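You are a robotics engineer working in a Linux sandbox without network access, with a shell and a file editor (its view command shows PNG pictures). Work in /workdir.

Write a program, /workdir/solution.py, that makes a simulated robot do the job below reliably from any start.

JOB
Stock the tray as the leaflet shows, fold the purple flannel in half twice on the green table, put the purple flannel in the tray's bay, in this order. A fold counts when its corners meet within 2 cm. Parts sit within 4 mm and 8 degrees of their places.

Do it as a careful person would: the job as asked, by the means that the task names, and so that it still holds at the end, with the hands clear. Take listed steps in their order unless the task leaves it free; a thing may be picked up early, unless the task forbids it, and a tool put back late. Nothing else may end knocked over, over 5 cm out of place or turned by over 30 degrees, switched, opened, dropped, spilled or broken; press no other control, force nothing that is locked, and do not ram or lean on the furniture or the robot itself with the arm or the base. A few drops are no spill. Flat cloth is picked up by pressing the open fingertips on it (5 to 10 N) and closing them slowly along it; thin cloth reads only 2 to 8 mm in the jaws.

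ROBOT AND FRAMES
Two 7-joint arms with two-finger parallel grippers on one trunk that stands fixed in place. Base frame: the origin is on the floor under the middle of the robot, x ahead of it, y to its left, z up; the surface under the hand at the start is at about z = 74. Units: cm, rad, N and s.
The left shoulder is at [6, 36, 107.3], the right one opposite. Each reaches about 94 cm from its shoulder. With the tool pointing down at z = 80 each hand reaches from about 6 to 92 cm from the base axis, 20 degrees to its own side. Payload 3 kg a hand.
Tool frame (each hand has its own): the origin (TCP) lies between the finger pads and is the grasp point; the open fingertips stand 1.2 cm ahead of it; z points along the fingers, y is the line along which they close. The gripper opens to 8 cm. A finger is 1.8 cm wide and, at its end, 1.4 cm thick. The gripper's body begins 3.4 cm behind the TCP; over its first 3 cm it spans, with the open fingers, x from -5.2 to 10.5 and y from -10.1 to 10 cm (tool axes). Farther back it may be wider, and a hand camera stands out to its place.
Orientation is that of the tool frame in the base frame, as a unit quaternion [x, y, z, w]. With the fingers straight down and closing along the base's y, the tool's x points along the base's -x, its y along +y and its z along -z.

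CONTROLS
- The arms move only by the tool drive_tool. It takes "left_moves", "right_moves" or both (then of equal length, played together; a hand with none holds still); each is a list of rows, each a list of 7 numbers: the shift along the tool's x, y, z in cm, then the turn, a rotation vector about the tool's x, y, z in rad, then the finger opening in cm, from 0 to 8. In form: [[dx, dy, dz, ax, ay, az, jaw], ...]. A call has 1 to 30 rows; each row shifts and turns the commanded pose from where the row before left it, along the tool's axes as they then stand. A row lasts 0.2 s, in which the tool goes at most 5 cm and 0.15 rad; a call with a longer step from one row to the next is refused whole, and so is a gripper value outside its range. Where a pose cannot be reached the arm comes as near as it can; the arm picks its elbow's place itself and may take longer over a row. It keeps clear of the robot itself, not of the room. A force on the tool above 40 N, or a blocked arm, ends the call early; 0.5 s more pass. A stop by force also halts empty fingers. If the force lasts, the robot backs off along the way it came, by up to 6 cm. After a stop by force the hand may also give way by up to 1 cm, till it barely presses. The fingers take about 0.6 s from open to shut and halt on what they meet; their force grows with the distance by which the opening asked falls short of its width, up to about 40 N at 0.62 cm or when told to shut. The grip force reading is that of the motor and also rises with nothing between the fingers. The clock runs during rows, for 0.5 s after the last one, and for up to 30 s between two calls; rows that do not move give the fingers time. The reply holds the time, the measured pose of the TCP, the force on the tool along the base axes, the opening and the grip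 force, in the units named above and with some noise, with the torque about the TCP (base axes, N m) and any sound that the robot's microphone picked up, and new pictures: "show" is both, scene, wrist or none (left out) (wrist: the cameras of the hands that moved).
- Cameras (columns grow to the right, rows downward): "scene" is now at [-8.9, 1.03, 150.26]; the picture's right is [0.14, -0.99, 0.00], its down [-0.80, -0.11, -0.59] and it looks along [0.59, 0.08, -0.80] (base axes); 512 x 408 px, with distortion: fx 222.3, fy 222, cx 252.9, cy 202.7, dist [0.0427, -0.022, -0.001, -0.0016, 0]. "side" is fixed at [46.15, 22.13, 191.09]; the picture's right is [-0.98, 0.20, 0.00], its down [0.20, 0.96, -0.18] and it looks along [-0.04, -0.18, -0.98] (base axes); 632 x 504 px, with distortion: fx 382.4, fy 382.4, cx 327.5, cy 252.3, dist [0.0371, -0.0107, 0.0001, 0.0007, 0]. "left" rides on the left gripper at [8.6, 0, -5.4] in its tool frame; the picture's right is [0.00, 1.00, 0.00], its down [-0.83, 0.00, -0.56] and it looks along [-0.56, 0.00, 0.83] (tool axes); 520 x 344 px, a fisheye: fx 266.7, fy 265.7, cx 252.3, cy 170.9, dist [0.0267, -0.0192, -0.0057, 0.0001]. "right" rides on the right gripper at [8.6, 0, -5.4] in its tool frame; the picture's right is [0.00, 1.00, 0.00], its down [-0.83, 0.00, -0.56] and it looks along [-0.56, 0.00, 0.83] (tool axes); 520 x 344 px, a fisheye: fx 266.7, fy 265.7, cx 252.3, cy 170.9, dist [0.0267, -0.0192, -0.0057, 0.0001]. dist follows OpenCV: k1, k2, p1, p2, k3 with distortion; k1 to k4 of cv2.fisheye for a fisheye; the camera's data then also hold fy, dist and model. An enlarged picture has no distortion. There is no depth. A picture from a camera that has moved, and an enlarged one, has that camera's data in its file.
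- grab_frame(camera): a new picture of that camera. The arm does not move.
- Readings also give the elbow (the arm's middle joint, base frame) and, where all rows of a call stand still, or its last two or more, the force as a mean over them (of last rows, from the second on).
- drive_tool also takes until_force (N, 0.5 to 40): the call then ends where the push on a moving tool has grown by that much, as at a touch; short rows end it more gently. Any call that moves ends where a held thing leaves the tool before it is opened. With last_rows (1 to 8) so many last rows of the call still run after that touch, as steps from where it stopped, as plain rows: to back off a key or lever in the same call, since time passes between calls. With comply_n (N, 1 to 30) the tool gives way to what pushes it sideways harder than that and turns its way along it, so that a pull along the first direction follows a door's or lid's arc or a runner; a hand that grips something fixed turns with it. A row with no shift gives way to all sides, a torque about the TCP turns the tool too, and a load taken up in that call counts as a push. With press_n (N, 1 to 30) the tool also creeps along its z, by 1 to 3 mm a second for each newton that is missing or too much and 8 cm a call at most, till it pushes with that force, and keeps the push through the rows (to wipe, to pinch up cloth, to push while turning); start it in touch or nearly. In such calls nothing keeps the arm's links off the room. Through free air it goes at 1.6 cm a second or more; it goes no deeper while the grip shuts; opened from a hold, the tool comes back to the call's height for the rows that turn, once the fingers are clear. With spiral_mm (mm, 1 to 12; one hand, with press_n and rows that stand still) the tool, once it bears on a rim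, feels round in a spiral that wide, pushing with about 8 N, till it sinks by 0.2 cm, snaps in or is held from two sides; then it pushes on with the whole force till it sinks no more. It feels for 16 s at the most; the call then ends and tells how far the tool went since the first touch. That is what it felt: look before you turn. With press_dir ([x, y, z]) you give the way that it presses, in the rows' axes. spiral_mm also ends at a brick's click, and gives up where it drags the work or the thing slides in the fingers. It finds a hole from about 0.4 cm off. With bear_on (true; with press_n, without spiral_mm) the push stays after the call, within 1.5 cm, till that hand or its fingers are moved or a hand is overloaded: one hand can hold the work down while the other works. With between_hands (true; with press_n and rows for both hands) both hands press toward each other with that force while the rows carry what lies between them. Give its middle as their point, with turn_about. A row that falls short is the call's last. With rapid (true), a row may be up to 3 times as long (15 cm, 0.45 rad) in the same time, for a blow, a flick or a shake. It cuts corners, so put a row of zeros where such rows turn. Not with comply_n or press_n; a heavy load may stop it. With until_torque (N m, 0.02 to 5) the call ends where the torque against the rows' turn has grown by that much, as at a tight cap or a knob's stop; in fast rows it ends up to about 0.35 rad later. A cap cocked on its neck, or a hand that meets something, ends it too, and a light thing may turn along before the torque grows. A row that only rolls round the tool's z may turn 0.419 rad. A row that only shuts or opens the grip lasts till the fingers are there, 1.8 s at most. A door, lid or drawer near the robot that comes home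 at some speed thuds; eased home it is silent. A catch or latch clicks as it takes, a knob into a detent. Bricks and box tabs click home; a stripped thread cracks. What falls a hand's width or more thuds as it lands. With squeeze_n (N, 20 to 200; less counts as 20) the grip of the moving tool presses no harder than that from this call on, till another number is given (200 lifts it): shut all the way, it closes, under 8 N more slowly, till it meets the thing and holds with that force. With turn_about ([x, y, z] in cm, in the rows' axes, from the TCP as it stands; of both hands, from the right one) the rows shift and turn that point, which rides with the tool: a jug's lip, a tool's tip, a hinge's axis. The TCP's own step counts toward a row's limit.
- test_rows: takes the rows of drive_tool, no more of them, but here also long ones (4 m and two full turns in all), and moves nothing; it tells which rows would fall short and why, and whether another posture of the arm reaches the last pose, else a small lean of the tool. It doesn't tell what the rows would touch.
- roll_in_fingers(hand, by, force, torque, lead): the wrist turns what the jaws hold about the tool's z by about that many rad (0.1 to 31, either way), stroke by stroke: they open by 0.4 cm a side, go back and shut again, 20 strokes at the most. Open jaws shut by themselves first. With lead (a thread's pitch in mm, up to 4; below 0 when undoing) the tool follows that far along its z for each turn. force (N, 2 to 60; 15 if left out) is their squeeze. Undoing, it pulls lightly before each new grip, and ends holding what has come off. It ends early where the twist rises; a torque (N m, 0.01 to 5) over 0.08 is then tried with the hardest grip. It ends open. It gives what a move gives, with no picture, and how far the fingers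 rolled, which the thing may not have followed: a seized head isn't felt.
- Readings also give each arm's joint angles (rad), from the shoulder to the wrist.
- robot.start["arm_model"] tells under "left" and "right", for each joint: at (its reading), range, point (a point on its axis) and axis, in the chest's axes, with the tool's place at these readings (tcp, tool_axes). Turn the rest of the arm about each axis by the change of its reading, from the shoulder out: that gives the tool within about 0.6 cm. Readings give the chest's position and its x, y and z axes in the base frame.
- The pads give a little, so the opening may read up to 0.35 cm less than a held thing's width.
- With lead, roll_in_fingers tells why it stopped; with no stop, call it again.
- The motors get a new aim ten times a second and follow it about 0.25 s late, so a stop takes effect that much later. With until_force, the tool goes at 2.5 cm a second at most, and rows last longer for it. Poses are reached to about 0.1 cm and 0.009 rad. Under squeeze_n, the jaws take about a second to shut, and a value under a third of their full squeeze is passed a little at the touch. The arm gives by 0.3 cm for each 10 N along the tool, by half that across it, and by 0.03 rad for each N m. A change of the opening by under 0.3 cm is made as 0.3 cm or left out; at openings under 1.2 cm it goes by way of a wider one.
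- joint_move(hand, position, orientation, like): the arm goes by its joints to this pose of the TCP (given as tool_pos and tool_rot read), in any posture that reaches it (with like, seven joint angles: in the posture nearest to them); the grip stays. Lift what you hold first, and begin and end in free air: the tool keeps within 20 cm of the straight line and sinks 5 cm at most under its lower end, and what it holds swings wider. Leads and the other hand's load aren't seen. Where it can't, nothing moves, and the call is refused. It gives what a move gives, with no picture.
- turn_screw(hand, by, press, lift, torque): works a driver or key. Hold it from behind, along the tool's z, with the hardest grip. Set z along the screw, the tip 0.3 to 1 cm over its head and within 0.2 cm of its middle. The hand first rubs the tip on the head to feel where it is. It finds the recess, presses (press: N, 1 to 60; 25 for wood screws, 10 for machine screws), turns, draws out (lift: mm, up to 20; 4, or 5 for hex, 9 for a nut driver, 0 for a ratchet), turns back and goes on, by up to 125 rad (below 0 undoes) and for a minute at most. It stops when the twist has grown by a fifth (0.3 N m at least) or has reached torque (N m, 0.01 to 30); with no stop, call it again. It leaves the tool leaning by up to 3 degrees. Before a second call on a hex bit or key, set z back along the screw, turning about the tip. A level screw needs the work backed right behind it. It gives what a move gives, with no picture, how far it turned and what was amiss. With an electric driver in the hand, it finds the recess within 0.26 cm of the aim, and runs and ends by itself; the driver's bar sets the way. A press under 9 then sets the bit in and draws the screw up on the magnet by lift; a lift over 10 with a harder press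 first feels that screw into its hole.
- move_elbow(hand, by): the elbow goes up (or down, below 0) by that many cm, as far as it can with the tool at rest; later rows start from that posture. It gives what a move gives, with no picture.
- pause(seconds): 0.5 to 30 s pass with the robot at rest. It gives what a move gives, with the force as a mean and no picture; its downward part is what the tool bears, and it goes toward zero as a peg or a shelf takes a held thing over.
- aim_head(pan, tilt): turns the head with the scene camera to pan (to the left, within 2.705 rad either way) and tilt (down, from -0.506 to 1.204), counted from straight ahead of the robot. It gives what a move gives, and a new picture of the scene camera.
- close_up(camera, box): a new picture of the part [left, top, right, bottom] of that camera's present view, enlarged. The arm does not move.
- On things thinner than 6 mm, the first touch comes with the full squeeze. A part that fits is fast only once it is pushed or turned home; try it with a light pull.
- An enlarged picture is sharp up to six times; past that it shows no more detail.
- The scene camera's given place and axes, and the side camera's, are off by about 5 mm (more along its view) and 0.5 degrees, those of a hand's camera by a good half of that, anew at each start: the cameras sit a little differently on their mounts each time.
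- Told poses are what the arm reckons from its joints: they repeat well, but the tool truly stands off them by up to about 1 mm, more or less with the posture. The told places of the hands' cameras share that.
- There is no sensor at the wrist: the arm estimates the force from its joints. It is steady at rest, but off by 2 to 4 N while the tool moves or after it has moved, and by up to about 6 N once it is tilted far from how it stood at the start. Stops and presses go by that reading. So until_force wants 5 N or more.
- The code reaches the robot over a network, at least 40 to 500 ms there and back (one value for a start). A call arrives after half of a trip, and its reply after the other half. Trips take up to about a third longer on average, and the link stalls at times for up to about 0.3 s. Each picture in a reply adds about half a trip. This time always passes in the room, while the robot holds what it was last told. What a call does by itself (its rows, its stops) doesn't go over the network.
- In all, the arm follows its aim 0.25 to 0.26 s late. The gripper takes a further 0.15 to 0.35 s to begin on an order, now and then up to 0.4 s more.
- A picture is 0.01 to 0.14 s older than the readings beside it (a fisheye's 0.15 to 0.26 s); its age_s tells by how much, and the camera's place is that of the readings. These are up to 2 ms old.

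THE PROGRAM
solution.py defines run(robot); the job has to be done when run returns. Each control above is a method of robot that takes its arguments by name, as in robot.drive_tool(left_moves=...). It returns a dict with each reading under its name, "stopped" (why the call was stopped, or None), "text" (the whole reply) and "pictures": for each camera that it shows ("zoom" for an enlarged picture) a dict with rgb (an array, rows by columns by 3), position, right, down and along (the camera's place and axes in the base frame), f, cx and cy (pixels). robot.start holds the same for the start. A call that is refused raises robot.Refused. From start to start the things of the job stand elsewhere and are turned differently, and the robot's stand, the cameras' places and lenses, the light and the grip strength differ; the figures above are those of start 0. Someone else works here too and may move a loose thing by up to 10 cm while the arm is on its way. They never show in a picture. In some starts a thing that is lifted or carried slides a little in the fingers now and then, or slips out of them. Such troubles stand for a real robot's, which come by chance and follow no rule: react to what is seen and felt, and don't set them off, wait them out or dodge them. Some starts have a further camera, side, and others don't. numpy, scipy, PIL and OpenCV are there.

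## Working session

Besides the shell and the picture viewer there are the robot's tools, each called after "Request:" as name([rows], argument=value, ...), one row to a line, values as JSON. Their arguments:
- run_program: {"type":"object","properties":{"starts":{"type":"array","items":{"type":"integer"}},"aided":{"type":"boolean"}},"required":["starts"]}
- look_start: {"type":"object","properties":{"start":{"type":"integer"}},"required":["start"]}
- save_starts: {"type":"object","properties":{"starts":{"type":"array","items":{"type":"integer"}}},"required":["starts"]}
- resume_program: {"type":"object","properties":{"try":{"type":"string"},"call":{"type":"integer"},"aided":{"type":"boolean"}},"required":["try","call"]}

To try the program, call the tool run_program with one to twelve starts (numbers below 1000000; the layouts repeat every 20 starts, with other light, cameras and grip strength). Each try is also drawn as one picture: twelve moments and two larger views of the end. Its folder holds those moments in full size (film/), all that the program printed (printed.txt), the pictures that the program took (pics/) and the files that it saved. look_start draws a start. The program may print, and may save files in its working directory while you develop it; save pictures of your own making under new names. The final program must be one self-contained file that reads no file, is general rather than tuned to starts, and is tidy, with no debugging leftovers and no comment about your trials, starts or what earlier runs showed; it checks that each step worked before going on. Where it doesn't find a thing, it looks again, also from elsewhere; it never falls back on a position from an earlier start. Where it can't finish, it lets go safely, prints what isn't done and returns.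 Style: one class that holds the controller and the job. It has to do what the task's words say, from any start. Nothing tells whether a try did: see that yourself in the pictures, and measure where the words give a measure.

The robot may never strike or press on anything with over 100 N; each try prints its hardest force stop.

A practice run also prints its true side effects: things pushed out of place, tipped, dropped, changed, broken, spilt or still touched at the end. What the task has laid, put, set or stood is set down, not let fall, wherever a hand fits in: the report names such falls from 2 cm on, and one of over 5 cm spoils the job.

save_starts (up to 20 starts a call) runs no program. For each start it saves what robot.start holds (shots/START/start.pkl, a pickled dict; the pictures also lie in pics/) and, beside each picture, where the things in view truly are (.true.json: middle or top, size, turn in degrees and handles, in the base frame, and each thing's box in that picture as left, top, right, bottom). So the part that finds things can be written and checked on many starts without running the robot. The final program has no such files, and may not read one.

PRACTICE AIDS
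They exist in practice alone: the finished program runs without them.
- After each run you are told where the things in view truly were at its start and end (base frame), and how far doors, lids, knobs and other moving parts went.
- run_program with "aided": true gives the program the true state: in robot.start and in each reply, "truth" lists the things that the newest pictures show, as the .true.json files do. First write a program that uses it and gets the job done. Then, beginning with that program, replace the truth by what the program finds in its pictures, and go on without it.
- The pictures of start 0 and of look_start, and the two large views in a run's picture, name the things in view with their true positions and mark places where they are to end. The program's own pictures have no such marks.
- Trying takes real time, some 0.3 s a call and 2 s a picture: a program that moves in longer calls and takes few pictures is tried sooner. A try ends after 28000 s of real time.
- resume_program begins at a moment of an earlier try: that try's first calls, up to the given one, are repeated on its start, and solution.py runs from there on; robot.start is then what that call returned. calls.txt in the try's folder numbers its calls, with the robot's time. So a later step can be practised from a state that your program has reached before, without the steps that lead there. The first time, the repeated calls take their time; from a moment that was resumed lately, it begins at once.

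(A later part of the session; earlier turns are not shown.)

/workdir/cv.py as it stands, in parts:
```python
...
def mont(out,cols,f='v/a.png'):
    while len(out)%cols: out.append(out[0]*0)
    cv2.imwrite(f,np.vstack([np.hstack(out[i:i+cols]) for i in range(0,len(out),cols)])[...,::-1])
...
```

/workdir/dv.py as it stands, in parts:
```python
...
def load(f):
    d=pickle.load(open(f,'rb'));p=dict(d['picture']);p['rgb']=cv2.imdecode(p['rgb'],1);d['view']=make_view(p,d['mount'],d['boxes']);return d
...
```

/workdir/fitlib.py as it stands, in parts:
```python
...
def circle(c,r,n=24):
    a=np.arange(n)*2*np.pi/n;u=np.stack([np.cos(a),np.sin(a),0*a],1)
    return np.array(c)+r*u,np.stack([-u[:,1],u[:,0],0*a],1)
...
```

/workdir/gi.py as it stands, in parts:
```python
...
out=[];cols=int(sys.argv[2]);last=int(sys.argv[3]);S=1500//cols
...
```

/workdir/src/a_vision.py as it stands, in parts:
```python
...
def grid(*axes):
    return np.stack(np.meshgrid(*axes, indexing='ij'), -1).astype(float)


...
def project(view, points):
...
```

```bash
cd /workdir; grep -n "def put_in_bay" -A42 src_bak4/d_cloth.py
```

```text
317:    def put_in_bay(self, box):
318-        """Takes the packet by its open side, near its four corners, and lays it in the middle of the bay."""
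319-        along, across = box.axes
320-        yaw, corner = heading(-across), box.middle - box.size[0] / 2 * along + box.size[1] / 2 * across
321-        self.park('right')
322-        self.sight_tray(self.look_down('left', self.tray[:3, 3], 32))
323-        view, outline = self.hover_over('left', corner - 5 * across, along, yaw, 4)
324-        corner = outline and fit_corner(outline, corner, (along, -across), (12, 12))
325-        if corner is None or not self.pinch({'left': SimpleNamespace(tip=corner - 5 * across, inward=along, view=view,
326-                                                                     yaw=yaw)}, 4):
327-            return
328-        if self.gap('left') < 1 and not self.thin_pinch:
329-            self.thin_pinch = True
330-            return self.release({'left': along}, 6.5, still=0.7, rise=1.2)
331-        start, packet = self.tool('left'), standing(corner, heading(along))
332-        bay = self.tray @ standing(np.add(BAY, (-8.4, 8.3)), 0, FLOOR)
333-        held, yaw = apply(inv(packet), start[:3, 3])[:2], yaw_and_lean(inv(packet) @ start)[0]
334-
335-        def over(frame, part, z, lean):
336-            """The hand's pose that part of the way from the pinch to the packet's far corner."""
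337-            return within_reach('left', apply(frame, at(held + part * ((15.5, -12) - held), z)),
338-                                heading(frame[:, 0]) + yaw, lean * frame[:2, 1])
339-
340-        lifting = [raised(start, 2), over(packet, 0.35, 7.8, 0), over(packet, 0.8, 19, 0), over(bay, 0.9, 19, 0)]
341-        laying = [over(bay, *stage) for stage in ((0.9, 14.5, 0), (0.6, 10.3, 0), (0.25, 6, 6), (0, 3.6, 8))]
342-        if self.move('left', lifting, step=2, rest=4) and self.holds_flannel('left'):
343-            self.move('left', laying, step=1.5, rest=2)
344-            self.fold_yaw, self.flannel = heading(bay[:, 0]), apply(self.tray, at(BAY, 0))[:2]
345-            return self.release({'left': bay[:2, 0]}, 6.5, still=0.7, rise=1.8)
346-        self.abandon('left')
347-        self.folds = 2
348-
349-    def beyond_bay(self, outline):
350-        """How far the outline stands out over the bay's floor along the tray's two axes, with its sign."""
351-        inside = apply(inv(self.tray), at(outline.points, 0))[:, :2] - BAY
352-        return np.maximum(inside.max(0) - 9.8, 0) + np.minimum(inside.min(0) + 9.8, 0)
353-
354-    def fold_and_store(self):
355-        """Looks at the flannel and takes the next step that its state calls for, until it lies folded in the bay."""
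356-        self.survey()
357-        self.front, self.right = find_table(self.scene)
358-        self.spoil = SPOIL[int(self.scene.rgb.sum()) % len(SPOIL)]  #DBG
359-        self.calibrate_hand('right', (-3, -9, DECK), ((55, 22, 0), (20, 24, 0), (90, 32, 0), (60, 36, -12)))
```

```bash
cd /workdir; for r in runs/027* runs/028* runs/029* runs/031* runs/032* runs/033* runs/034*; do echo == $r; grep -E "^CARRY|^  (before|shut|hang|down|after) " $r/log.txt | cut -c1-150; done; cat gi.py; cat cv.py
```

```text
== runs/027_start70
== runs/028_start65
== runs/029_start65
== runs/031_start77
  before G1.12 [38.7 -3.5  0.3] [0.1 0.1 0.6] [0.5 0.4 2.4] [ 0.3 -0.7  2.5] gap 8.0 z35.36 0.9
  shut   G1.40 [40.8 -4.9  0.3] [0.  0.3 0.6] [0.1 0.7 2. ] [ 0.2 -0.7  2.2] gap 1.92 z2.94 8.7
  down   G2.71 [43.  -4.7  0.3] [-2.6 -0.5  0.9] [-2.7  0.2  2.2] [-2.  -0.5  2.3] gap 1.84 z3.54 6.9
  after  G2.56 [41.  -4.4  0.3] [-2.5  0.2  1. ] [-2.4  0.9  2.4] [-1.9  0.1  2.5] gap 8.0 z10.93 0.0
  before G2.56 [41.  -4.4  0.3] [-2.5  0.2  1. ] [-2.4  0.9  2.4] [-1.9  0.1  2.5] gap 8.0 z35.47 0.4
  shut   G2.59 [41.4 -6.1  0.2] [-2.3  1.2  1.6] [-1.6  1.7  2.9] [-1.5  0.8  3. ] gap 1.86 z3.00 8.8
  down   G4.02 [54.5 16.3  0.8] [-0.2  3.   0.1] [-0.4  4.   1.9] [-0.1  3.1  2.3] gap 1.78 z4.28 8.6
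  after  G5.54 [54.5 16.3  0.9] [-0.2  3.1  0. ] [-0.7  5.5  1.4] [-0.7  4.3  2.3] gap 7.96 z11.47 1.1
== runs/032_start83
== runs/033_start77
CARRY diag False [14.99 15.76] fill 0.96 6.8 12 8 0.7 3.2
  before G1.12 [38.7 -3.5  0.3] [0.1 0.1 0.6] [0.5 0.4 2.4] [ 0.3 -0.7  2.5] gap 8.0 z35.44 0.7
  shut   G1.61 [42.4 -7.   0.6] [ 0.5 -0.3  0.8] [0.7 0.4 2.8] [-0.9  0.2  4.1] gap 0.94 z2.27 6.2
  hang   G12.32 [ 43.7 -12.2   0.9] [11.4 -3.6 18.6] [11.9 -3.2 20.5] [10.7 -3.9 22.2] gap 0.92 z20.22 0.5
  down   G7.21 [40.  -9.8  1.3] [5.3 3.7 1.2] [6. 4. 3.] [5.  3.  4.8] gap 0.89 z3.19 2.7
  after  G7.53 [ 40.7 -10.4   1.3] [ 1.3  7.4 -0.9] [1.4 7.4 0.7] [1.  6.2 0.8] gap 7.8 z13.37 1.3
CARRY diag False [16.18 18.28] fill 0.86 6.8 12 8 0.7 3.2
  before G7.53 [ 40.7 -10.4   1.3] [ 1.3  7.4 -0.9] [1.4 7.4 0.7] [1.  6.2 0.8] gap 7.8 z35.37 0.5
  shut   G6.81 [ 41.1 -10.4   1.3] [ 5.4  4.  -0.4] [5.2 4.4 1.1] [4.5 3.3 1.4] gap 1.02 z2.23 4.5
  hang   G11.32 [ 45.2 -10.8   1.1] [10.1 -4.8 17.8] [10.3 -4.7 19.5] [ 9.4 -5.7 19.8] gap 0.96 z20.30 0.6
  down   G5.48 [40.6 -7.8  1. ] [4.7 2.1 0.8] [5.1 2.  2.6] [4.3 1.  2.9] gap 0.94 z3.28 2.6
  after  G5.87 [41.4 -8.3  1. ] [ 1.4  5.7 -0.7] [0.9 5.4 0.6] [0.5 4.1 0.9] gap 7.83 z13.38 -0.1
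CARRY diag True [15.06 17.92] fill 0.91 6.8 12 8 0.7 3.2
  before G5.87 [41.4 -8.3  1. ] [ 1.4  5.7 -0.7] [0.9 5.4 0.6] [0.5 4.1 0.9] gap 7.83 z35.46 0.6
  shut   G5.88 [41.6 -8.5  1. ] [ 4.4  3.9 -0.7] [4.5 2.  1.1] [3.9 1.1 1.7] gap 0.85 z2.26 6.6
  hang   G16.44 [54.7  1.4  2.8] [12.4 10.8 16.3] [12.7  8.2 18.1] [12.1  7.2 18.6] gap 0.82 z20.99 0.7
  down   G18.35 [54.3  2.1  3. ] [ 3.  18.1 -2. ] [ 3.1 17.1  0.7] [ 2.6 16.1  1.3] gap 0.81 z3.80 1.0
  after  G20.41 [54.2  2.   2.9] [ 3.1 18.2 -2. ] [-0.5 20.4 -1.2] [-1.2 18.9 -1.2] gap 7.81 z14.60 0.8
== runs/034_start83
CARRY side False [15.19 15.43] fill 0.96 5.5 12 8 0.7 3.2
  before G1.53 [36.4  8.2  0.5] [0.5 0.8 0.2] [1.3 0.8 1.6] [0.3 1.1 1.8] gap 8.01 z35.46 -0.4
  shut   G1.40 [36.8  5.4  0.6] [ 0.3 -0.3  1. ] [ 0.9 -0.6  4.4] [0.8 0.8 1.9] gap 1.5 z2.15 7.5
  hang   G2.02 [48.5 -5.2 17.3] [ 0.3 -0.6  0.9] [ 1.1 -1.6  4.3] [0.8 0.4 2. ] gap 1.29 z18.60 -0.9
  down   G2.60 [40.3  4.4  2.1] [ 0.2 -0.9  0.7] [ 1.  -2.4  4. ] [ 0.7 -0.1  2. ] gap 1.26 z3.30 0.2
  after  G1.40 [39.3  4.9  0.4] [0.1 1.4 0. ] [0.8 0.5 1.7] [-0.2  1.2  1.2] gap 6.48 z13.44 -0.2
CARRY side False [15.07 15.18] fill 0.98 5.5 12 8 0.7 3.2
  before G1.40 [39.3  4.9  0.4] [0.1 1.4 0. ] [0.8 0.5 1.7] [-0.2  1.2  1.2] gap 7.98 z35.47 -0.2
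  shut   G1.68 [40.1  1.1  0.8] [0.4 0.4 0.2] [0.8 0.3 4.3] [0.5 1.6 0.8] gap 1.56 z2.20 6.8
  hang   G1.90 [48.6 -5.9 17.3] [0.4 0.2 0.3] [ 0.9 -0.6  4.4] [0.9 1.3 1.2] gap 1.38 z18.61 -1.1
  down   G2.30 [40.3  3.3  1.7] [0.4 0.1 0.6] [ 0.8 -1.3  4.5] [0.9 1.  1.7] gap 1.35 z3.28 1.1
  after  G1.43 [39.7  5.1  0.3] [0.3 1.4 0.1] [0.7 0.2 1.9] [-0.3  1.   1.3] gap 6.48 z13.33 -1.5
CARRY side True [15.05 15.24] fill 0.97 5.5 12 8 0.7 3.2
  before G1.43 [39.7  5.1  0.3] [0.3 1.4 0.1] [0.7 0.2 1.9] [-0.3  1.   1.3] gap 7.98 z35.47 -0.3
  shut   G2.01 [40.6  2.1  0.3] [0.4 0.3 0.3] [ 0.6 -0.8  5. ] [-0.3  1.   2.1] gap 1.59 z2.21 4.5
  hang   G2.06 [56.5 19.9 17.6] [ 0.2 -0.1  0.8] [ 0.5 -2.   4.8] [0.  0.  3.1] gap 1.38 z19.28 -1.5
  down   G2.53 [48.1 29.4  2. ] [ 0.2 -0.3  1.2] [ 0.4 -2.5  4.9] [ 0.  -0.5  3.4] gap 1.32 z3.89 0.1
  after  G1.60 [47.6 31.1  0.9] [0.  1.1 0.1] [ 0.1 -0.5  2. ] [-0.8  0.6  1.3] gap 6.45 z14.68 -0.9
# crops round the packet in the dumps that match: python3 gi.py regex cols last runs...
from dv import *
from cv import mont
out=[];cols=int(sys.argv[2]);last=int(sys.argv[3]);S=1500//cols
for run in sys.argv[4:]:
    L=open(run+'/log.txt','rb').read();F=[]
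    for f in sorted(glob.glob(run+'/d*.pkl')):
        d=pickle.load(open(f,'rb'));line=L[:d['line']].decode().splitlines()[-1]
        if re.search(sys.argv[1],line): F.append((f,line))
    for f,line in F[-last:]:
        d=load(f);v=d['view'];t=d['truth']['purple flannel'];C=np.array(t['own_corners'])
        P=project(v,np.array(t['centre'])+grid((-9,9),(-9,9),(0,)).reshape(-1,3));c=(P.min(0)+P.max(0))/2;h=np.ptp(P,axis=0).max()/2
        M=np.array([[S/2/h,0,S/2-c[0]*S/2/h],[0,S/2/h,S/2-c[1]*S/2/h]]);im=cv2.warpAffine(v.rgb,M,(S,S),flags=cv2.INTER_CUBIC)
        im=np.uint8(255*np.clip(im/np.percentile(im,90),0,1)**.8)
        for p in project(v,C)@M[:,:2].T+M[:,2]: cv2.circle(im,tuple(int(x) for x in p),3,(0,255,0),1)
        cv2.putText(im,run.split('start')[-1]+' '+f[-7:-4]+line[:8],(3,14),0,.45,(255,255,0),1);out.append(im)
mont(out,cols)
from dv import *
def show_cloth(v,C=None,size=50,px=9,centre=None,marks=()):
    o=flannel_outline(v)
    c=centre if centre is not None else o.middle if o is not None else v.eye[:2]
    xs=c[0]-span(size/2,1/px);ys=c[1]-span(size/2,1/px);P=project(v,at(grid(xs,ys),74.3));im=(sample(v.rgb,P)*in_picture(v,P)[...,None]).astype(np.uint8)
    im=np.uint8(255*(im/255.)**.7)
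    q=lambda p:(int((ys[0]-p[1])*px),int((xs[0]-p[0])*px))
    if o is not None:
        for p,s in zip(o.points[::2],o.seen[::2]): im[np.clip(q(p)[1],0,len(im)-1),np.clip(q(p)[0],0,len(im)-1)]=(255,255,0) if s else (0,0,255)
        K=outline_corners(o)
        for k in K: cv2.line(im,q(k.tip),q(k.tip+3*k.inward),(255,0,0),1);cv2.putText(im,'%.1f'%k.flaw,q(k.tip-2.5*k.inward+(0,1.5)),0,.45,(200,0,0),1)
        for a,b in flannel_edges(o,K): cv2.line(im,q(a.tip),q(b.tip),(0,255,255),1)
    if C is not None:
        for i,p in enumerate(C): cv2.circle(im,q(p),3,(0,255,0),1);cv2.putText(im,str(i),q(np.array(p[:2])+(-.3,-.6)),0,.4,(0,255,0),1)
    for p in marks: cv2.drawMarker(im,q(p),(255,128,0),0,8)
    return im
def mont(out,cols,f='v/a.png'):
    while len(out)%cols: out.append(out[0]*0)
    cv2.imwrite(f,np.vstack([np.hstack(out[i:i+cols]) for i in range(0,len(out),cols)])[...,::-1])
if __name__=='__main__':
    # python3 cv.py regex cols size run...
    out=[];size=int(sys.argv[3]);cols=int(sys.argv[2])
    for run in sys.argv[4:]:
        L=open(run+'/log.txt','rb').read()
        for f in sorted(glob.glob(run+'/d*.pkl')):
            d=pickle.load(open(f,'rb'));line=L[:d['line']].decode().splitlines()[-1]
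            if d['name']=='cloth' and re.search(sys.argv[1],line+' '+f[-8:]) and len(out)<24:
                d=load(f);t=d['truth'].get('purple flannel');im=show_cloth(d['view'],t and t['own_corners'],size,1500//cols/size,d.get('centre'),d.get('marks',()))
                cv2.putText(im,run.split('start')[-1]+' '+f[-7:-4]+line[:22],(3,14),0,.45,(0,0,0),1);out.append(im)
    mont(out,cols)
```

```bash
cd /workdir; cat > gl.py <<'E'
# stage pictures of carries: python3 gl.py run kind cols
from dv import *
from cv import mont
run,kind,cols=sys.argv[1],sys.argv[2],int(sys.argv[3]);S=1500//cols;out=[]
a,b=(int(x) for x in sys.argv[4:6]) if len(sys.argv)>4 else (0,99)
for f in sorted(glob.glob(run+'/d*.pkl')):
    d=pickle.load(open(f,'rb'))
    if d['name']!=kind: continue
    d=load(f);v=d['view'];C=np.array(d['truth']['purple flannel']['own_corners'])
    P=project(v,C.mean(0)+grid((-7,7),(-7,7),(0,)).reshape(-1,3));c=(P.min(0)+P.max(0))/2;h=min(np.ptp(P,axis=0).max()/2,170)
    M=np.array([[S/2/h,0,S/2-c[0]*S/2/h],[0,S/2/h,S/2-c[1]*S/2/h]]);im=cv2.warpAffine(v.rgb,M,(S,S),flags=cv2.INTER_CUBIC)
    im=np.uint8(255*np.clip(im/np.percentile(im,90),0,1)**.8)
    for i,p in enumerate(project(v,C)@M[:,:2].T+M[:,2]): cv2.circle(im,tuple(int(x) for x in p),3,(0,255,0),1)
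    cv2.putText(im,f[-7:-4]+d.get('tag',''),(3,14),0,.45,(255,255,0),1);out.append(im)
mont(out[a:b],cols)
E
python3 gl.py runs/034_start83 hand 5; cp v/a.png v/b.png; python3 gi.py 'see.*GAP' 4 2 runs/035_start{120,87,89,91,93,95}
```

```text
(no output)
```

View /workdir/v/b.png

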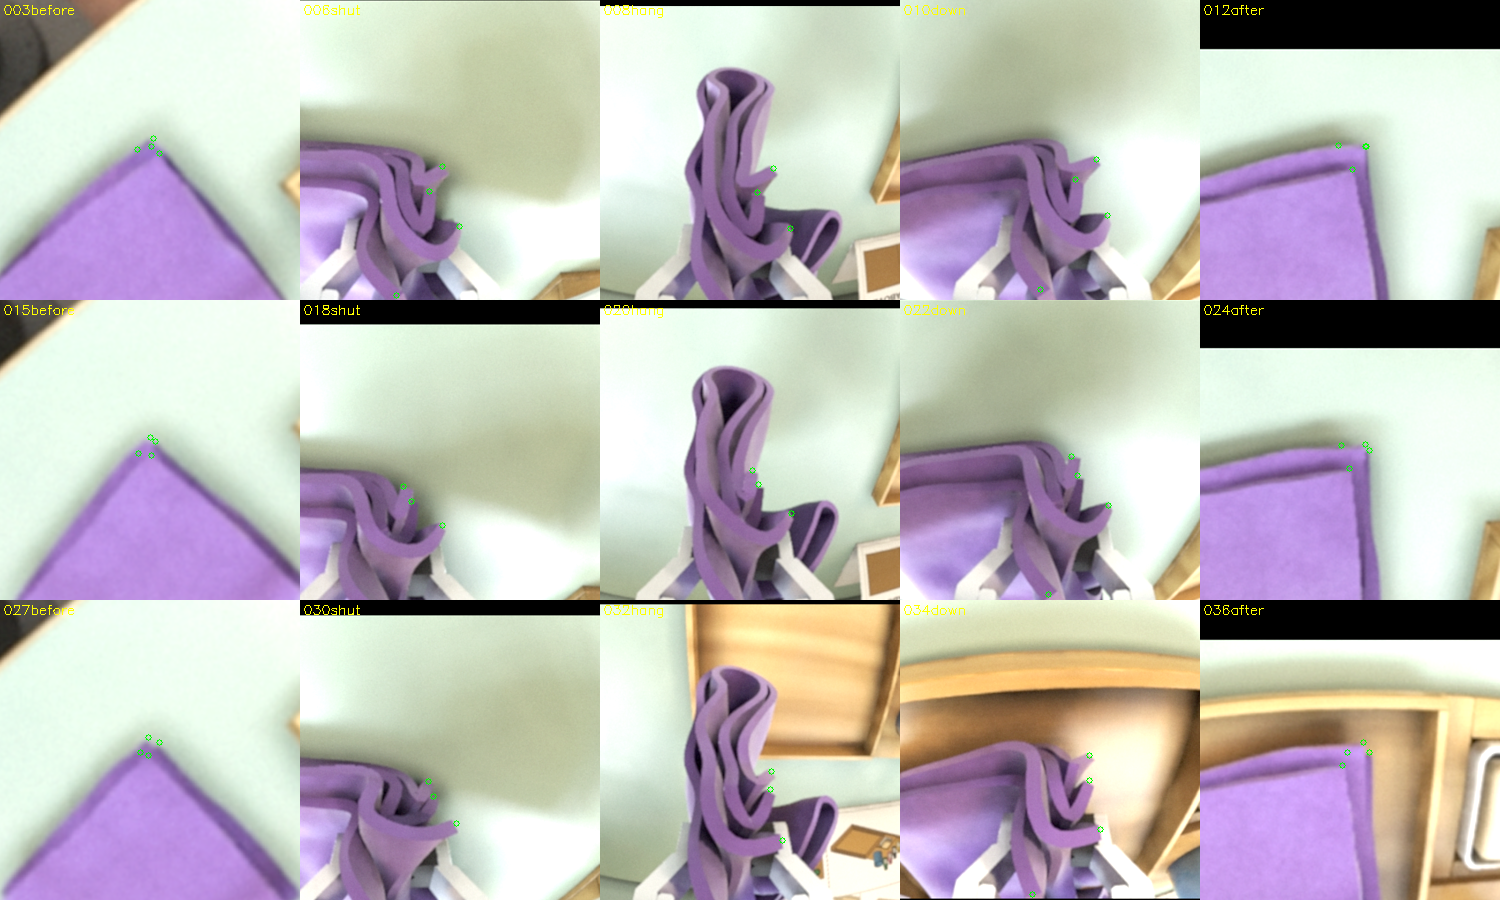

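View /workdir/v/a.png

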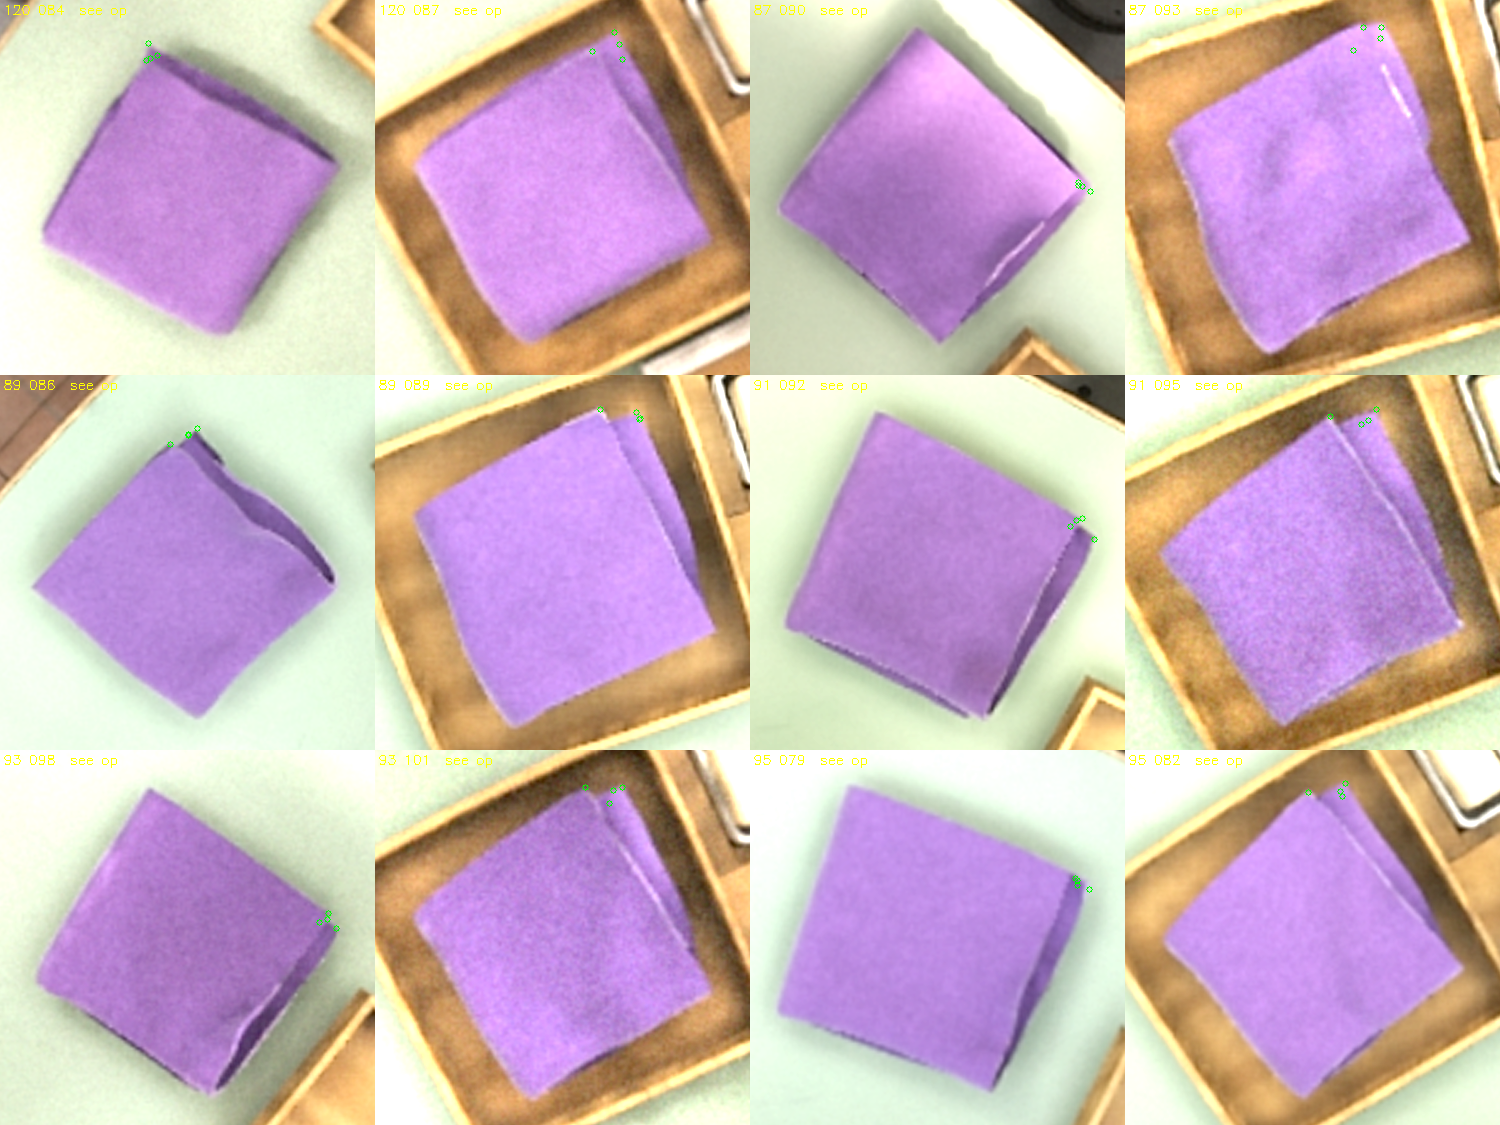

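```bash
cd /workdir; for r in runs/01[2-5]*; do echo == $r; ls $r | tr '\n' ' '; cat $r/printed.txt | cut -c1-220 | head -30; done; ls e*.py; sed -n 1,80p e9.py
```

```text
== runs/012_start6
calls.txt film film.png log.txt pics printed.txt solution.py == runs/013_start6
calls.txt film film.png log.txt pics printed.txt solution.py == runs/014_start6
calls.txt film film.png log.txt pics printed.txt solution.py == runs/015_start6
calls.txt film film.png log.txt pics printed.txt solution.py e1.py
e10.py
e11.py
e12.py
e2.py
e3.py
e4.py
e5.py
e6.py
e7.py
e8.py
e9.py
ed.py
MODE='fold'
def run(robot):
    s=Dev(robot)
    s.take(robot.aim_head(pan=0.15,tilt=0.85))
    C=s.fl();yl=C[:,1].mean()
    if MODE=='fold':
        d=np.array([0,1.]);tip=np.array([58.,yl-14.6]);bite=5.5;roll=12
    elif MODE=='loose':
        d=np.array([0,-1.]);tip=np.array([59.,yl+.5]);bite=5.5;roll=12
    elif MODE=='open':
        d=np.array([-1,0.]);tip=np.array([65.8,yl-6]);bite=5.5;roll=12
    elif MODE=='closed':
        d=np.array([1,0.]);tip=np.array([50.3,yl-6]);bite=5.5;roll=12
    yaw=wrap(ang(d)-90,-40,180)
    out=.8;op=bite+out;z=74.05+1.2*np.cos(np.radians(roll))+(op/2+1.4)*np.sin(np.radians(roll))-.15
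    g=nip(s,{'left':(tip,d,yaw)},bite=bite,out=out,roll=roll,z=z,show='wrist')['left']
    s.go(left=[(P(g,79),),(P(g+d*8,92),ori(yaw))],step=2,hold=3,show='wrist');s.st('up');log(spread(s.fl()))
    s.zoom(P(g+d*8,86),90)
    b=np.array([60.4,24.8])
    s.go(left=(P(b+d*7,92),),step=2,hold=3)
    s.go(left=[(P(b+d*7,87.5),),(P(b+d*3,84),),(P(b-d*2.5,78.5),),(P(b-d*2.8,77.5),)],step=1.5,hold=2,show='wrist');s.st('in');log(spread(s.fl()))
    letgo(s,{'left':d},shift=0.5,op=6,up=90)
    s.go(left=([42,45,102],DOWN))
    s.zoom(P(b,75),70);log(spread(s.fl()))
```

```bash
cd /workdir; for r in runs/01[2-5]*; do echo == $r; grep -n "^MODE" $r/solution.py;  cat $r/log.txt | cut -c1-250 | head -30; done
```

```text
== runs/012_start6
91:MODE='fold'
 own [[64.2, 0.8, 76.3], [64.9, 2.3, 76.4], [66.2, 1.6, 74.3], [64.4, 1.9, 74.3]] open 0.27 top 78.3 {'centre': [58.4, -5.5, 75.2]}
press t 108.7 None | l [ 57.99 -10.64  76.15] F[ 0.5 -1.9  4.2] gap 6.28 g 0.2 | r [ 48.28 -49.95 102.1 ] F[ 1.5  1.  -0.3] gap 6.0 g 0.1
shut t 111.5 None | l [58.18 -7.8  76.35] F[ 0.9 -5.4  9.5] gap 1.38 g 39.5 | r [ 48.27 -49.95 102.1 ] F[2.  1.2 0.1] gap 6.0 g 0.1
up t 114.7 None | l [57.88  0.48 91.52] F[ 1.  -1.6  0. ] gap 1.26 g 35.0 | r [ 48.28 -49.96 102.1 ] F[0.1 0.3 1.8] gap 6.0 g 0.0
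 own [[64.6, 3.5, 82.3], [64.6, 3.5, 79.8], [65.3, 1.4, 79.1], [63.6, 0.1, 78.6]] open 0.11 top 93.2 {'centre': [58.4, 0.8, 86.7]}
SPREAD xy 3.54 3d 5.12
in t 123.2 None | l [60.51 21.95 77.81] F[0.1 0.5 8.1] gap 1.28 g 36.0 | r [ 48.27 -49.97 102.1 ] F[2.6 0.  1.3] gap 6.0 g 0.1
 own [[66.5, 30.6, 77.7], [66.5, 32.5, 75.9], [68.2, 30.3, 74.9], [66.9, 29.5, 75.1]] open 0.21 top 79.7 {'centre': [60.9, 24.8, 76.6]}
SPREAD xy 3.03 3d 3.29
 own [[66.7, 31.0, 76.8], [66.5, 32.8, 75.6], [68.2, 30.2, 74.9], [67.0, 29.5, 75.0]] open 0.25 top 78.5 {'centre': [60.8, 24.4, 76.2]}
SPREAD xy 3.34 3d 3.39
== runs/013_start6
91:MODE='loose'
 own [[64.2, 0.8, 76.3], [64.9, 2.3, 76.4], [66.2, 1.6, 74.3], [64.4, 1.9, 74.3]] open 0.27 top 78.3 {'centre': [58.4, -5.5, 75.2]}
press t 108.2 None | l [59.15 -0.15 76.15] F[ 0.  -1.2  5.9] gap 6.28 g 0.2 | r [ 48.3  -49.96 102.09] F[ 1.3 -0.2 -1.1] gap 6.0 g 0.1
shut t 110.9 None | l [59.09 -3.13 76.39] F[ 0.9  1.4 12.4] gap 1.26 g 39.7 | r [ 48.28 -49.96 102.1 ] F[ 1.9 -0.4 -0.5] gap 6.0 g 0.1
up t 114.1 None | l [ 58.94 -11.21  91.36] F[ 1.7 -0.6  0.3] gap 1.2 g 36.7 | r [ 48.3  -49.97 102.08] F[ 1.3 -0.3 -0.5] gap 6.0 g 0.0
 own [[63.3, -13.5, 93.6], [63.7, -8.6, 93.0], [65.1, -8.5, 90.6], [63.3, -8.7, 90.5]] open 0.09 top 93.7 {'centre': [58.3, -11.2, 86.6]}
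SPREAD xy 5.31 3d 6.10
in t 122.2 None | l [60.53 27.67 77.72] F[0.8 0.7 4.3] gap 1.2 g 37.2 | r [ 48.33 -49.95 102.08] F[ 1.4 -0.9  0.9] gap 6.0 g 0.1
 own [[64.9, 25.4, 80.0], [65.1, 30.5, 79.5], [66.3, 31.1, 77.3], [64.7, 30.4, 77.1]] open 0.23 top 80.4 {'centre': [59.8, 24.4, 76.4]}
SPREAD xy 5.87 3d 6.46
 own [[65.4, 30.3, 77.0], [66.5, 31.9, 76.8], [67.4, 32.3, 74.9], [65.7, 32.3, 74.9]] open 0.27 top 79.2 {'centre': [59.8, 24.7, 75.9]}
SPREAD xy 2.83 3d 3.52
== runs/014_start6
91:MODE='open'
 own [[64.2, 0.8, 76.3], [64.9, 2.3, 76.4], [66.2, 1.6, 74.3], [64.4, 1.9, 74.3]] open 0.27 top 78.3 {'centre': [58.4, -5.5, 75.2]}
press t 108.3 None | l [63.53 -4.34 76.16] F[-0.1 -0.9  4.7] gap 6.28 g 0.0 | r [ 48.31 -49.97 102.08] F[2.1 0.7 0.2] gap 6.0 g 0.1
shut t 111.1 None | l [60.59 -4.37 76.32] F[-0.2  0.2 10.8] gap 1.3 g 39.9 | r [ 48.3  -49.97 102.09] F[2.1 0.6 0.2] gap 6.0 g 0.0
up t 114.3 None | l [52.41 -4.28 91.53] F[ 1.9 -0.9  0. ] gap 1.12 g 32.2 | r [ 48.32 -49.98 102.08] F[ 2.   0.1 -0.1] gap 6.0 g 0.0
 own [[49.7, -0.9, 94.5], [55.5, 1.0, 92.6], [56.4, -0.3, 90.4], [55.2, -0.1, 90.8]] open 0.1 top 94.5 {'centre': [52.5, -4.9, 86.9]}
SPREAD xy 6.73 3d 7.88
in t 122.6 None | l [63.31 24.8  77.63] F[-1.2  0.8  2.8] gap 1.1 g 33.0 | r [ 48.31 -49.98 102.08] F[0.9 1.2 1.3] gap 6.0 g 0.0
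 own [[60.9, 28.4, 80.7], [66.8, 29.8, 78.8], [67.2, 28.6, 76.0], [66.0, 29.1, 76.5]] open 0.22 top 80.7 {'centre': [60.2, 24.1, 76.3]}
SPREAD xy 6.30 3d 7.86
 own [[66.7, 29.3, 77.6], [67.8, 31.2, 77.4], [68.0, 29.4, 74.9], [67.0, 30.1, 74.9]] open 0.26 top 78.7 {'centre': [60.6, 24.1, 75.9]}
SPREAD xy 2.20 3d 3.09
== runs/015_start6
91:MODE='closed'
 own [[64.2, 0.8, 76.3], [64.9, 2.3, 76.4], [66.2, 1.6, 74.3], [64.4, 1.9, 74.3]] open 0.27 top 78.3 {'centre': [58.4, -5.5, 75.2]}
press t 108.3 None | l [52.71 -4.27 76.14] F[ 0.3 -1.9  4.2] gap 6.28 g 0.2 | r [ 48.32 -49.96 102.08] F[ 1.6  0.3 -0.2] gap 6.0 g 0.1
shut t 111.1 None | l [55.59 -4.47 76.26] F[ 0.  -2.5  7.7] gap 1.4 g 37.7 | r [ 48.32 -49.96 102.08] F[ 1.8  0.6 -0.8] gap 6.0 g 0.1
up t 114.3 None | l [63.64 -4.35 91.66] F[ 1.5 -0.9 -0.6] gap 1.3 g 33.9 | r [ 48.33 -49.97 102.07] F[ 2.2  0.3 -1.1] gap 6.0 g 0.0
 own [[64.7, 0.9, 81.8], [64.2, 2.2, 80.5], [62.2, 1.6, 78.6], [61.4, 1.5, 79.8]] open 0.1 top 94.9 {'centre': [63.8, -5.1, 86.4]}
SPREAD xy 3.35 3d 4.12
in t 122.6 None | l [57.6  24.78 77.64] F[0.5 0.6 4.2] gap 1.3 g 34.4 | r [ 48.33 -49.96 102.08] F[1.9 0.3 0.2] gap 6.0 g 0.0
 own [[67.1, 29.8, 77.1], [67.7, 31.4, 76.3], [67.0, 31.2, 74.9], [64.5, 30.7, 74.9]] open 0.23 top 80.9 {'centre': [61.2, 23.7, 76.2]}
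SPREAD xy 3.28 3d 3.56
 own [[67.7, 29.9, 76.7], [67.7, 31.5, 76.3], [67.0, 31.2, 74.9], [64.5, 30.7, 74.9]] open 0.25 top 79.7 {'centre': [60.9, 23.7, 75.9]}
SPREAD xy 3.30 3d 3.76
```

```bash
cd /workdir; cat mk.py build.py; head -5 runs/033_start77/calls.txt | cut -c1-200; wc -l runs/03[1-4]*/calls.txt; grep -n -i "resum\|repeat" runs/03[1-4]*/calls.txt runs/03[1-4]*/printed.txt | head; grep -n "def restore" -A22 runs/034_start83/solution.py | cut -c1-250; for r in 033_start77 034_start83; do wc -l runs/$r/calls.txt; done; ls runs/030_start77 | head -3
```

```text
# python3 mk.py main.py runs/X ... : dev build with the states of those runs embedded
import sys,pickle,glob,subprocess,numpy as np
subprocess.run(['python3','build.py',sys.argv[1]]);SS=[]
for run in sys.argv[2:]:
    D=[pickle.load(open(f,'rb')) for f in sorted(glob.glob(run+'/d*.pkl'))]
    M={}
    for d in D:
        if d['picture'].get('model')=='fisheye':
            h=min(d['tool'],key=lambda h:np.linalg.norm(d['tool'][h][:3,3]-d['picture']['position']));M[h]=d['mount'].tolist()
        else: M['scene']=d['mount'].tolist()
    C=[d for d in D if d['name']=='cloth'];d=C[0] if C else D[-1]
    SS.append(dict(run=run,tray=d['tray'].tolist(),mounts=M,face=d['boxes'][-1][0].tolist(),parts={k:v.round(4).tolist() for k,v in d['parts'].items()},
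              keys=[np.r_[c['tool']['right'][:3,3],c['tool']['left'][:3,3]].round(2).tolist() for c in C]))
open('solution.py','a').write('''
STATES = %r
def restore(job):
    key = np.r_[job.tool('right')[:3, 3], job.tool('left')[:3, 3]]
    STATE = min(STATES, key=lambda S: norm(np.array(S['keys']) - key, axis=1).min()); log('RESTORE', STATE['run'], '%%.2f' %% norm(np.array(STATE['keys']) - key, axis=1).min())
    job.tray = np.array(STATE['tray']); job.leaflet = np.array(STATE['face']) @ inv(FACE)
    for k, v in STATE['mounts'].items(): job.mounts[k][:] = v
    job.parts = {k: np.array(v) for k, v in STATE['parts'].items()}; job.stocked = set(job.parts)
    job.order = sorted(BOTTLES, key=lambda n: job.parts[n][0, 3])
    job.front, job.right = job.tray[0, 3] - 26, job.tray[1, 3] - 101; job.spoil = 0; job.run = int(STATE['run'].split('start')[1])
    for h in SHOULDERS: job.jaw[h] = 0.0 if job.gap(h) < 1.5 else min(job.gap(h), 8)
'''%SS)
import sys,re,glob
final='final' in sys.argv; main=[a for a in sys.argv[1:] if a.endswith('.py')]
F=['src/a_vision.py','src/a2_cloth.py','src/b_plan.py','src/c_job.py','src/d_cloth.py',main[0] if main else 'src/e_main.py']+([] if final else ['src/z_debug.py'])
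import os
s=''.join(open(f).read() for f in F if os.path.exists(f))
if final: s=''.join(l for l in s.splitlines(True) if '#DBG' not in l)
open('solution.py','w').write(s);compile(s,'solution.py','exec');print(len(s.splitlines()),'lines')
1 3.8 s drive_tool
2 7.9 s drive_tool
3 9.1 s aim_head
4 9.3 s grab_frame
5 11.8 s close_up
  306 runs/031_start77/calls.txt
  283 runs/032_start83/calls.txt
  330 runs/033_start77/calls.txt
  367 runs/034_start83/calls.txt
 1286 total
1956:def restore(job):
1957-    key = np.r_[job.tool('right')[:3, 3], job.tool('left')[:3, 3]]
1958-    STATE = min(STATES, key=lambda S: norm(np.array(S['keys']) - key, axis=1).min()); log('RESTORE', STATE['run'], '%.2f' % norm(np.array(STATE['keys']) - key, axis=1).min())
1959-    job.tray = np.array(STATE['tray']); job.leaflet = np.array(STATE['face']) @ inv(FACE)
1960-    for k, v in STATE['mounts'].items(): job.mounts[k][:] = v
1961-    job.parts = {k: np.array(v) for k, v in STATE['parts'].items()}; job.stocked = set(job.parts)
1962-    job.order = sorted(BOTTLES, key=lambda n: job.parts[n][0, 3])
1963-    job.front, job.right = job.tray[0, 3] - 26, job.tray[1, 3] - 101; job.spoil = 0; job.run = int(STATE['run'].split('start')[1])
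1964-    for h in SHOULDERS: job.jaw[h] = 0.0 if job.gap(h) < 1.5 else min(job.gap(h), 8)
330 runs/033_start77/calls.txt
367 runs/034_start83/calls.txt
calls.txt
d001.pkl
d002.pkl
```

```bash
cd /workdir; for p in 77:033 83:034; do s=${p%:*}; r=${p#*:}; diff runs/030_start$s/calls.txt runs/${r}_start$s/calls.txt | head -4; done; diff runs/031_start77/calls.txt runs/033_start77/calls.txt | head -4;  sed -n 250,275p runs/033_start77/calls.txt | tr '\n' ';'; echo; sed -n 280,300p runs/034_start83/calls.txt | tr '\n' ';'; cat runs/034_start83/log.txt | head -5 | cut -c1-200
```

```text
245,496c245,330
< 245 500.9 s grab_frame
< 246 503.9 s drive_tool
< 247 504.1 s grab_frame
285,302c285,367
< 285 545.6 s drive_tool
< 286 545.6 s grab_frame
< 287 551.5 s drive_tool
251,306c251,330
< 251 511.6 s grab_frame
< 252 514.7 s drive_tool
< 253 516.3 s drive_tool
250 511.3 s close_up;251 511.7 s grab_frame;252 517.7 s drive_tool;253 517.8 s grab_frame;254 519.7 s drive_tool;255 519.8 s grab_frame;256 521.5 s drive_tool;257 524.3 s drive_tool;258 524.4 s grab_frame;259 524.8 s close_up;260 525.1 s grab_frame;261 529.9 s drive_tool;262 530.1 s grab_frame;263 530.4 s close_up;264 530.7 s grab_frame;265 535.6 s drive_tool;266 535.7 s grab_frame;267 536.0 s close_up;268 536.4 s grab_frame;269 538.6 s drive_tool;270 541.8 s drive_tool;271 542.0 s grab_frame;272 542.3 s close_up;273 542.6 s grab_frame;274 546.5 s drive_tool;275 546.6 s grab_frame;
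280 529.7 s drive_tool;281 532.9 s drive_tool;282 536.6 s drive_tool;283 536.7 s grab_frame;284 543.2 s drive_tool;285 547.2 s drive_tool;286 547.2 s grab_frame;287 547.4 s grab_frame;288 547.7 s close_up;289 547.9 s grab_frame;290 550.8 s drive_tool;291 550.8 s grab_frame;292 552.5 s drive_tool;293 552.6 s grab_frame;294 554.1 s drive_tool;295 556.9 s drive_tool;296 556.9 s grab_frame;297 557.1 s close_up;298 557.3 s grab_frame;299 562.0 s drive_tool;300 562.1 s grab_frame;RESTORE runs/030_start83 0.04
  see open 0.27 own [[36.9, 9.0, 74.7], [36.7, 9.3, 76.3], [37.7, 9.0, 76.1], [36.4, 8.2, 74.5]] GAP 1.53
CARRY side False [15.19 15.43] fill 0.96 5.5 12 8 0.7 3.2
  before G1.53 [36.4  8.2  0.5] [0.5 0.8 0.2] [1.3 0.8 1.6] [0.3 1.1 1.8] gap 8.01 z35.46 -0.4
  hover open 0.27 own [[36.9, 9.0, 74.7], [36.7, 9.3, 76.3], [37.7, 9.0, 76.1], [36.4, 8.2, 74.5]]
```

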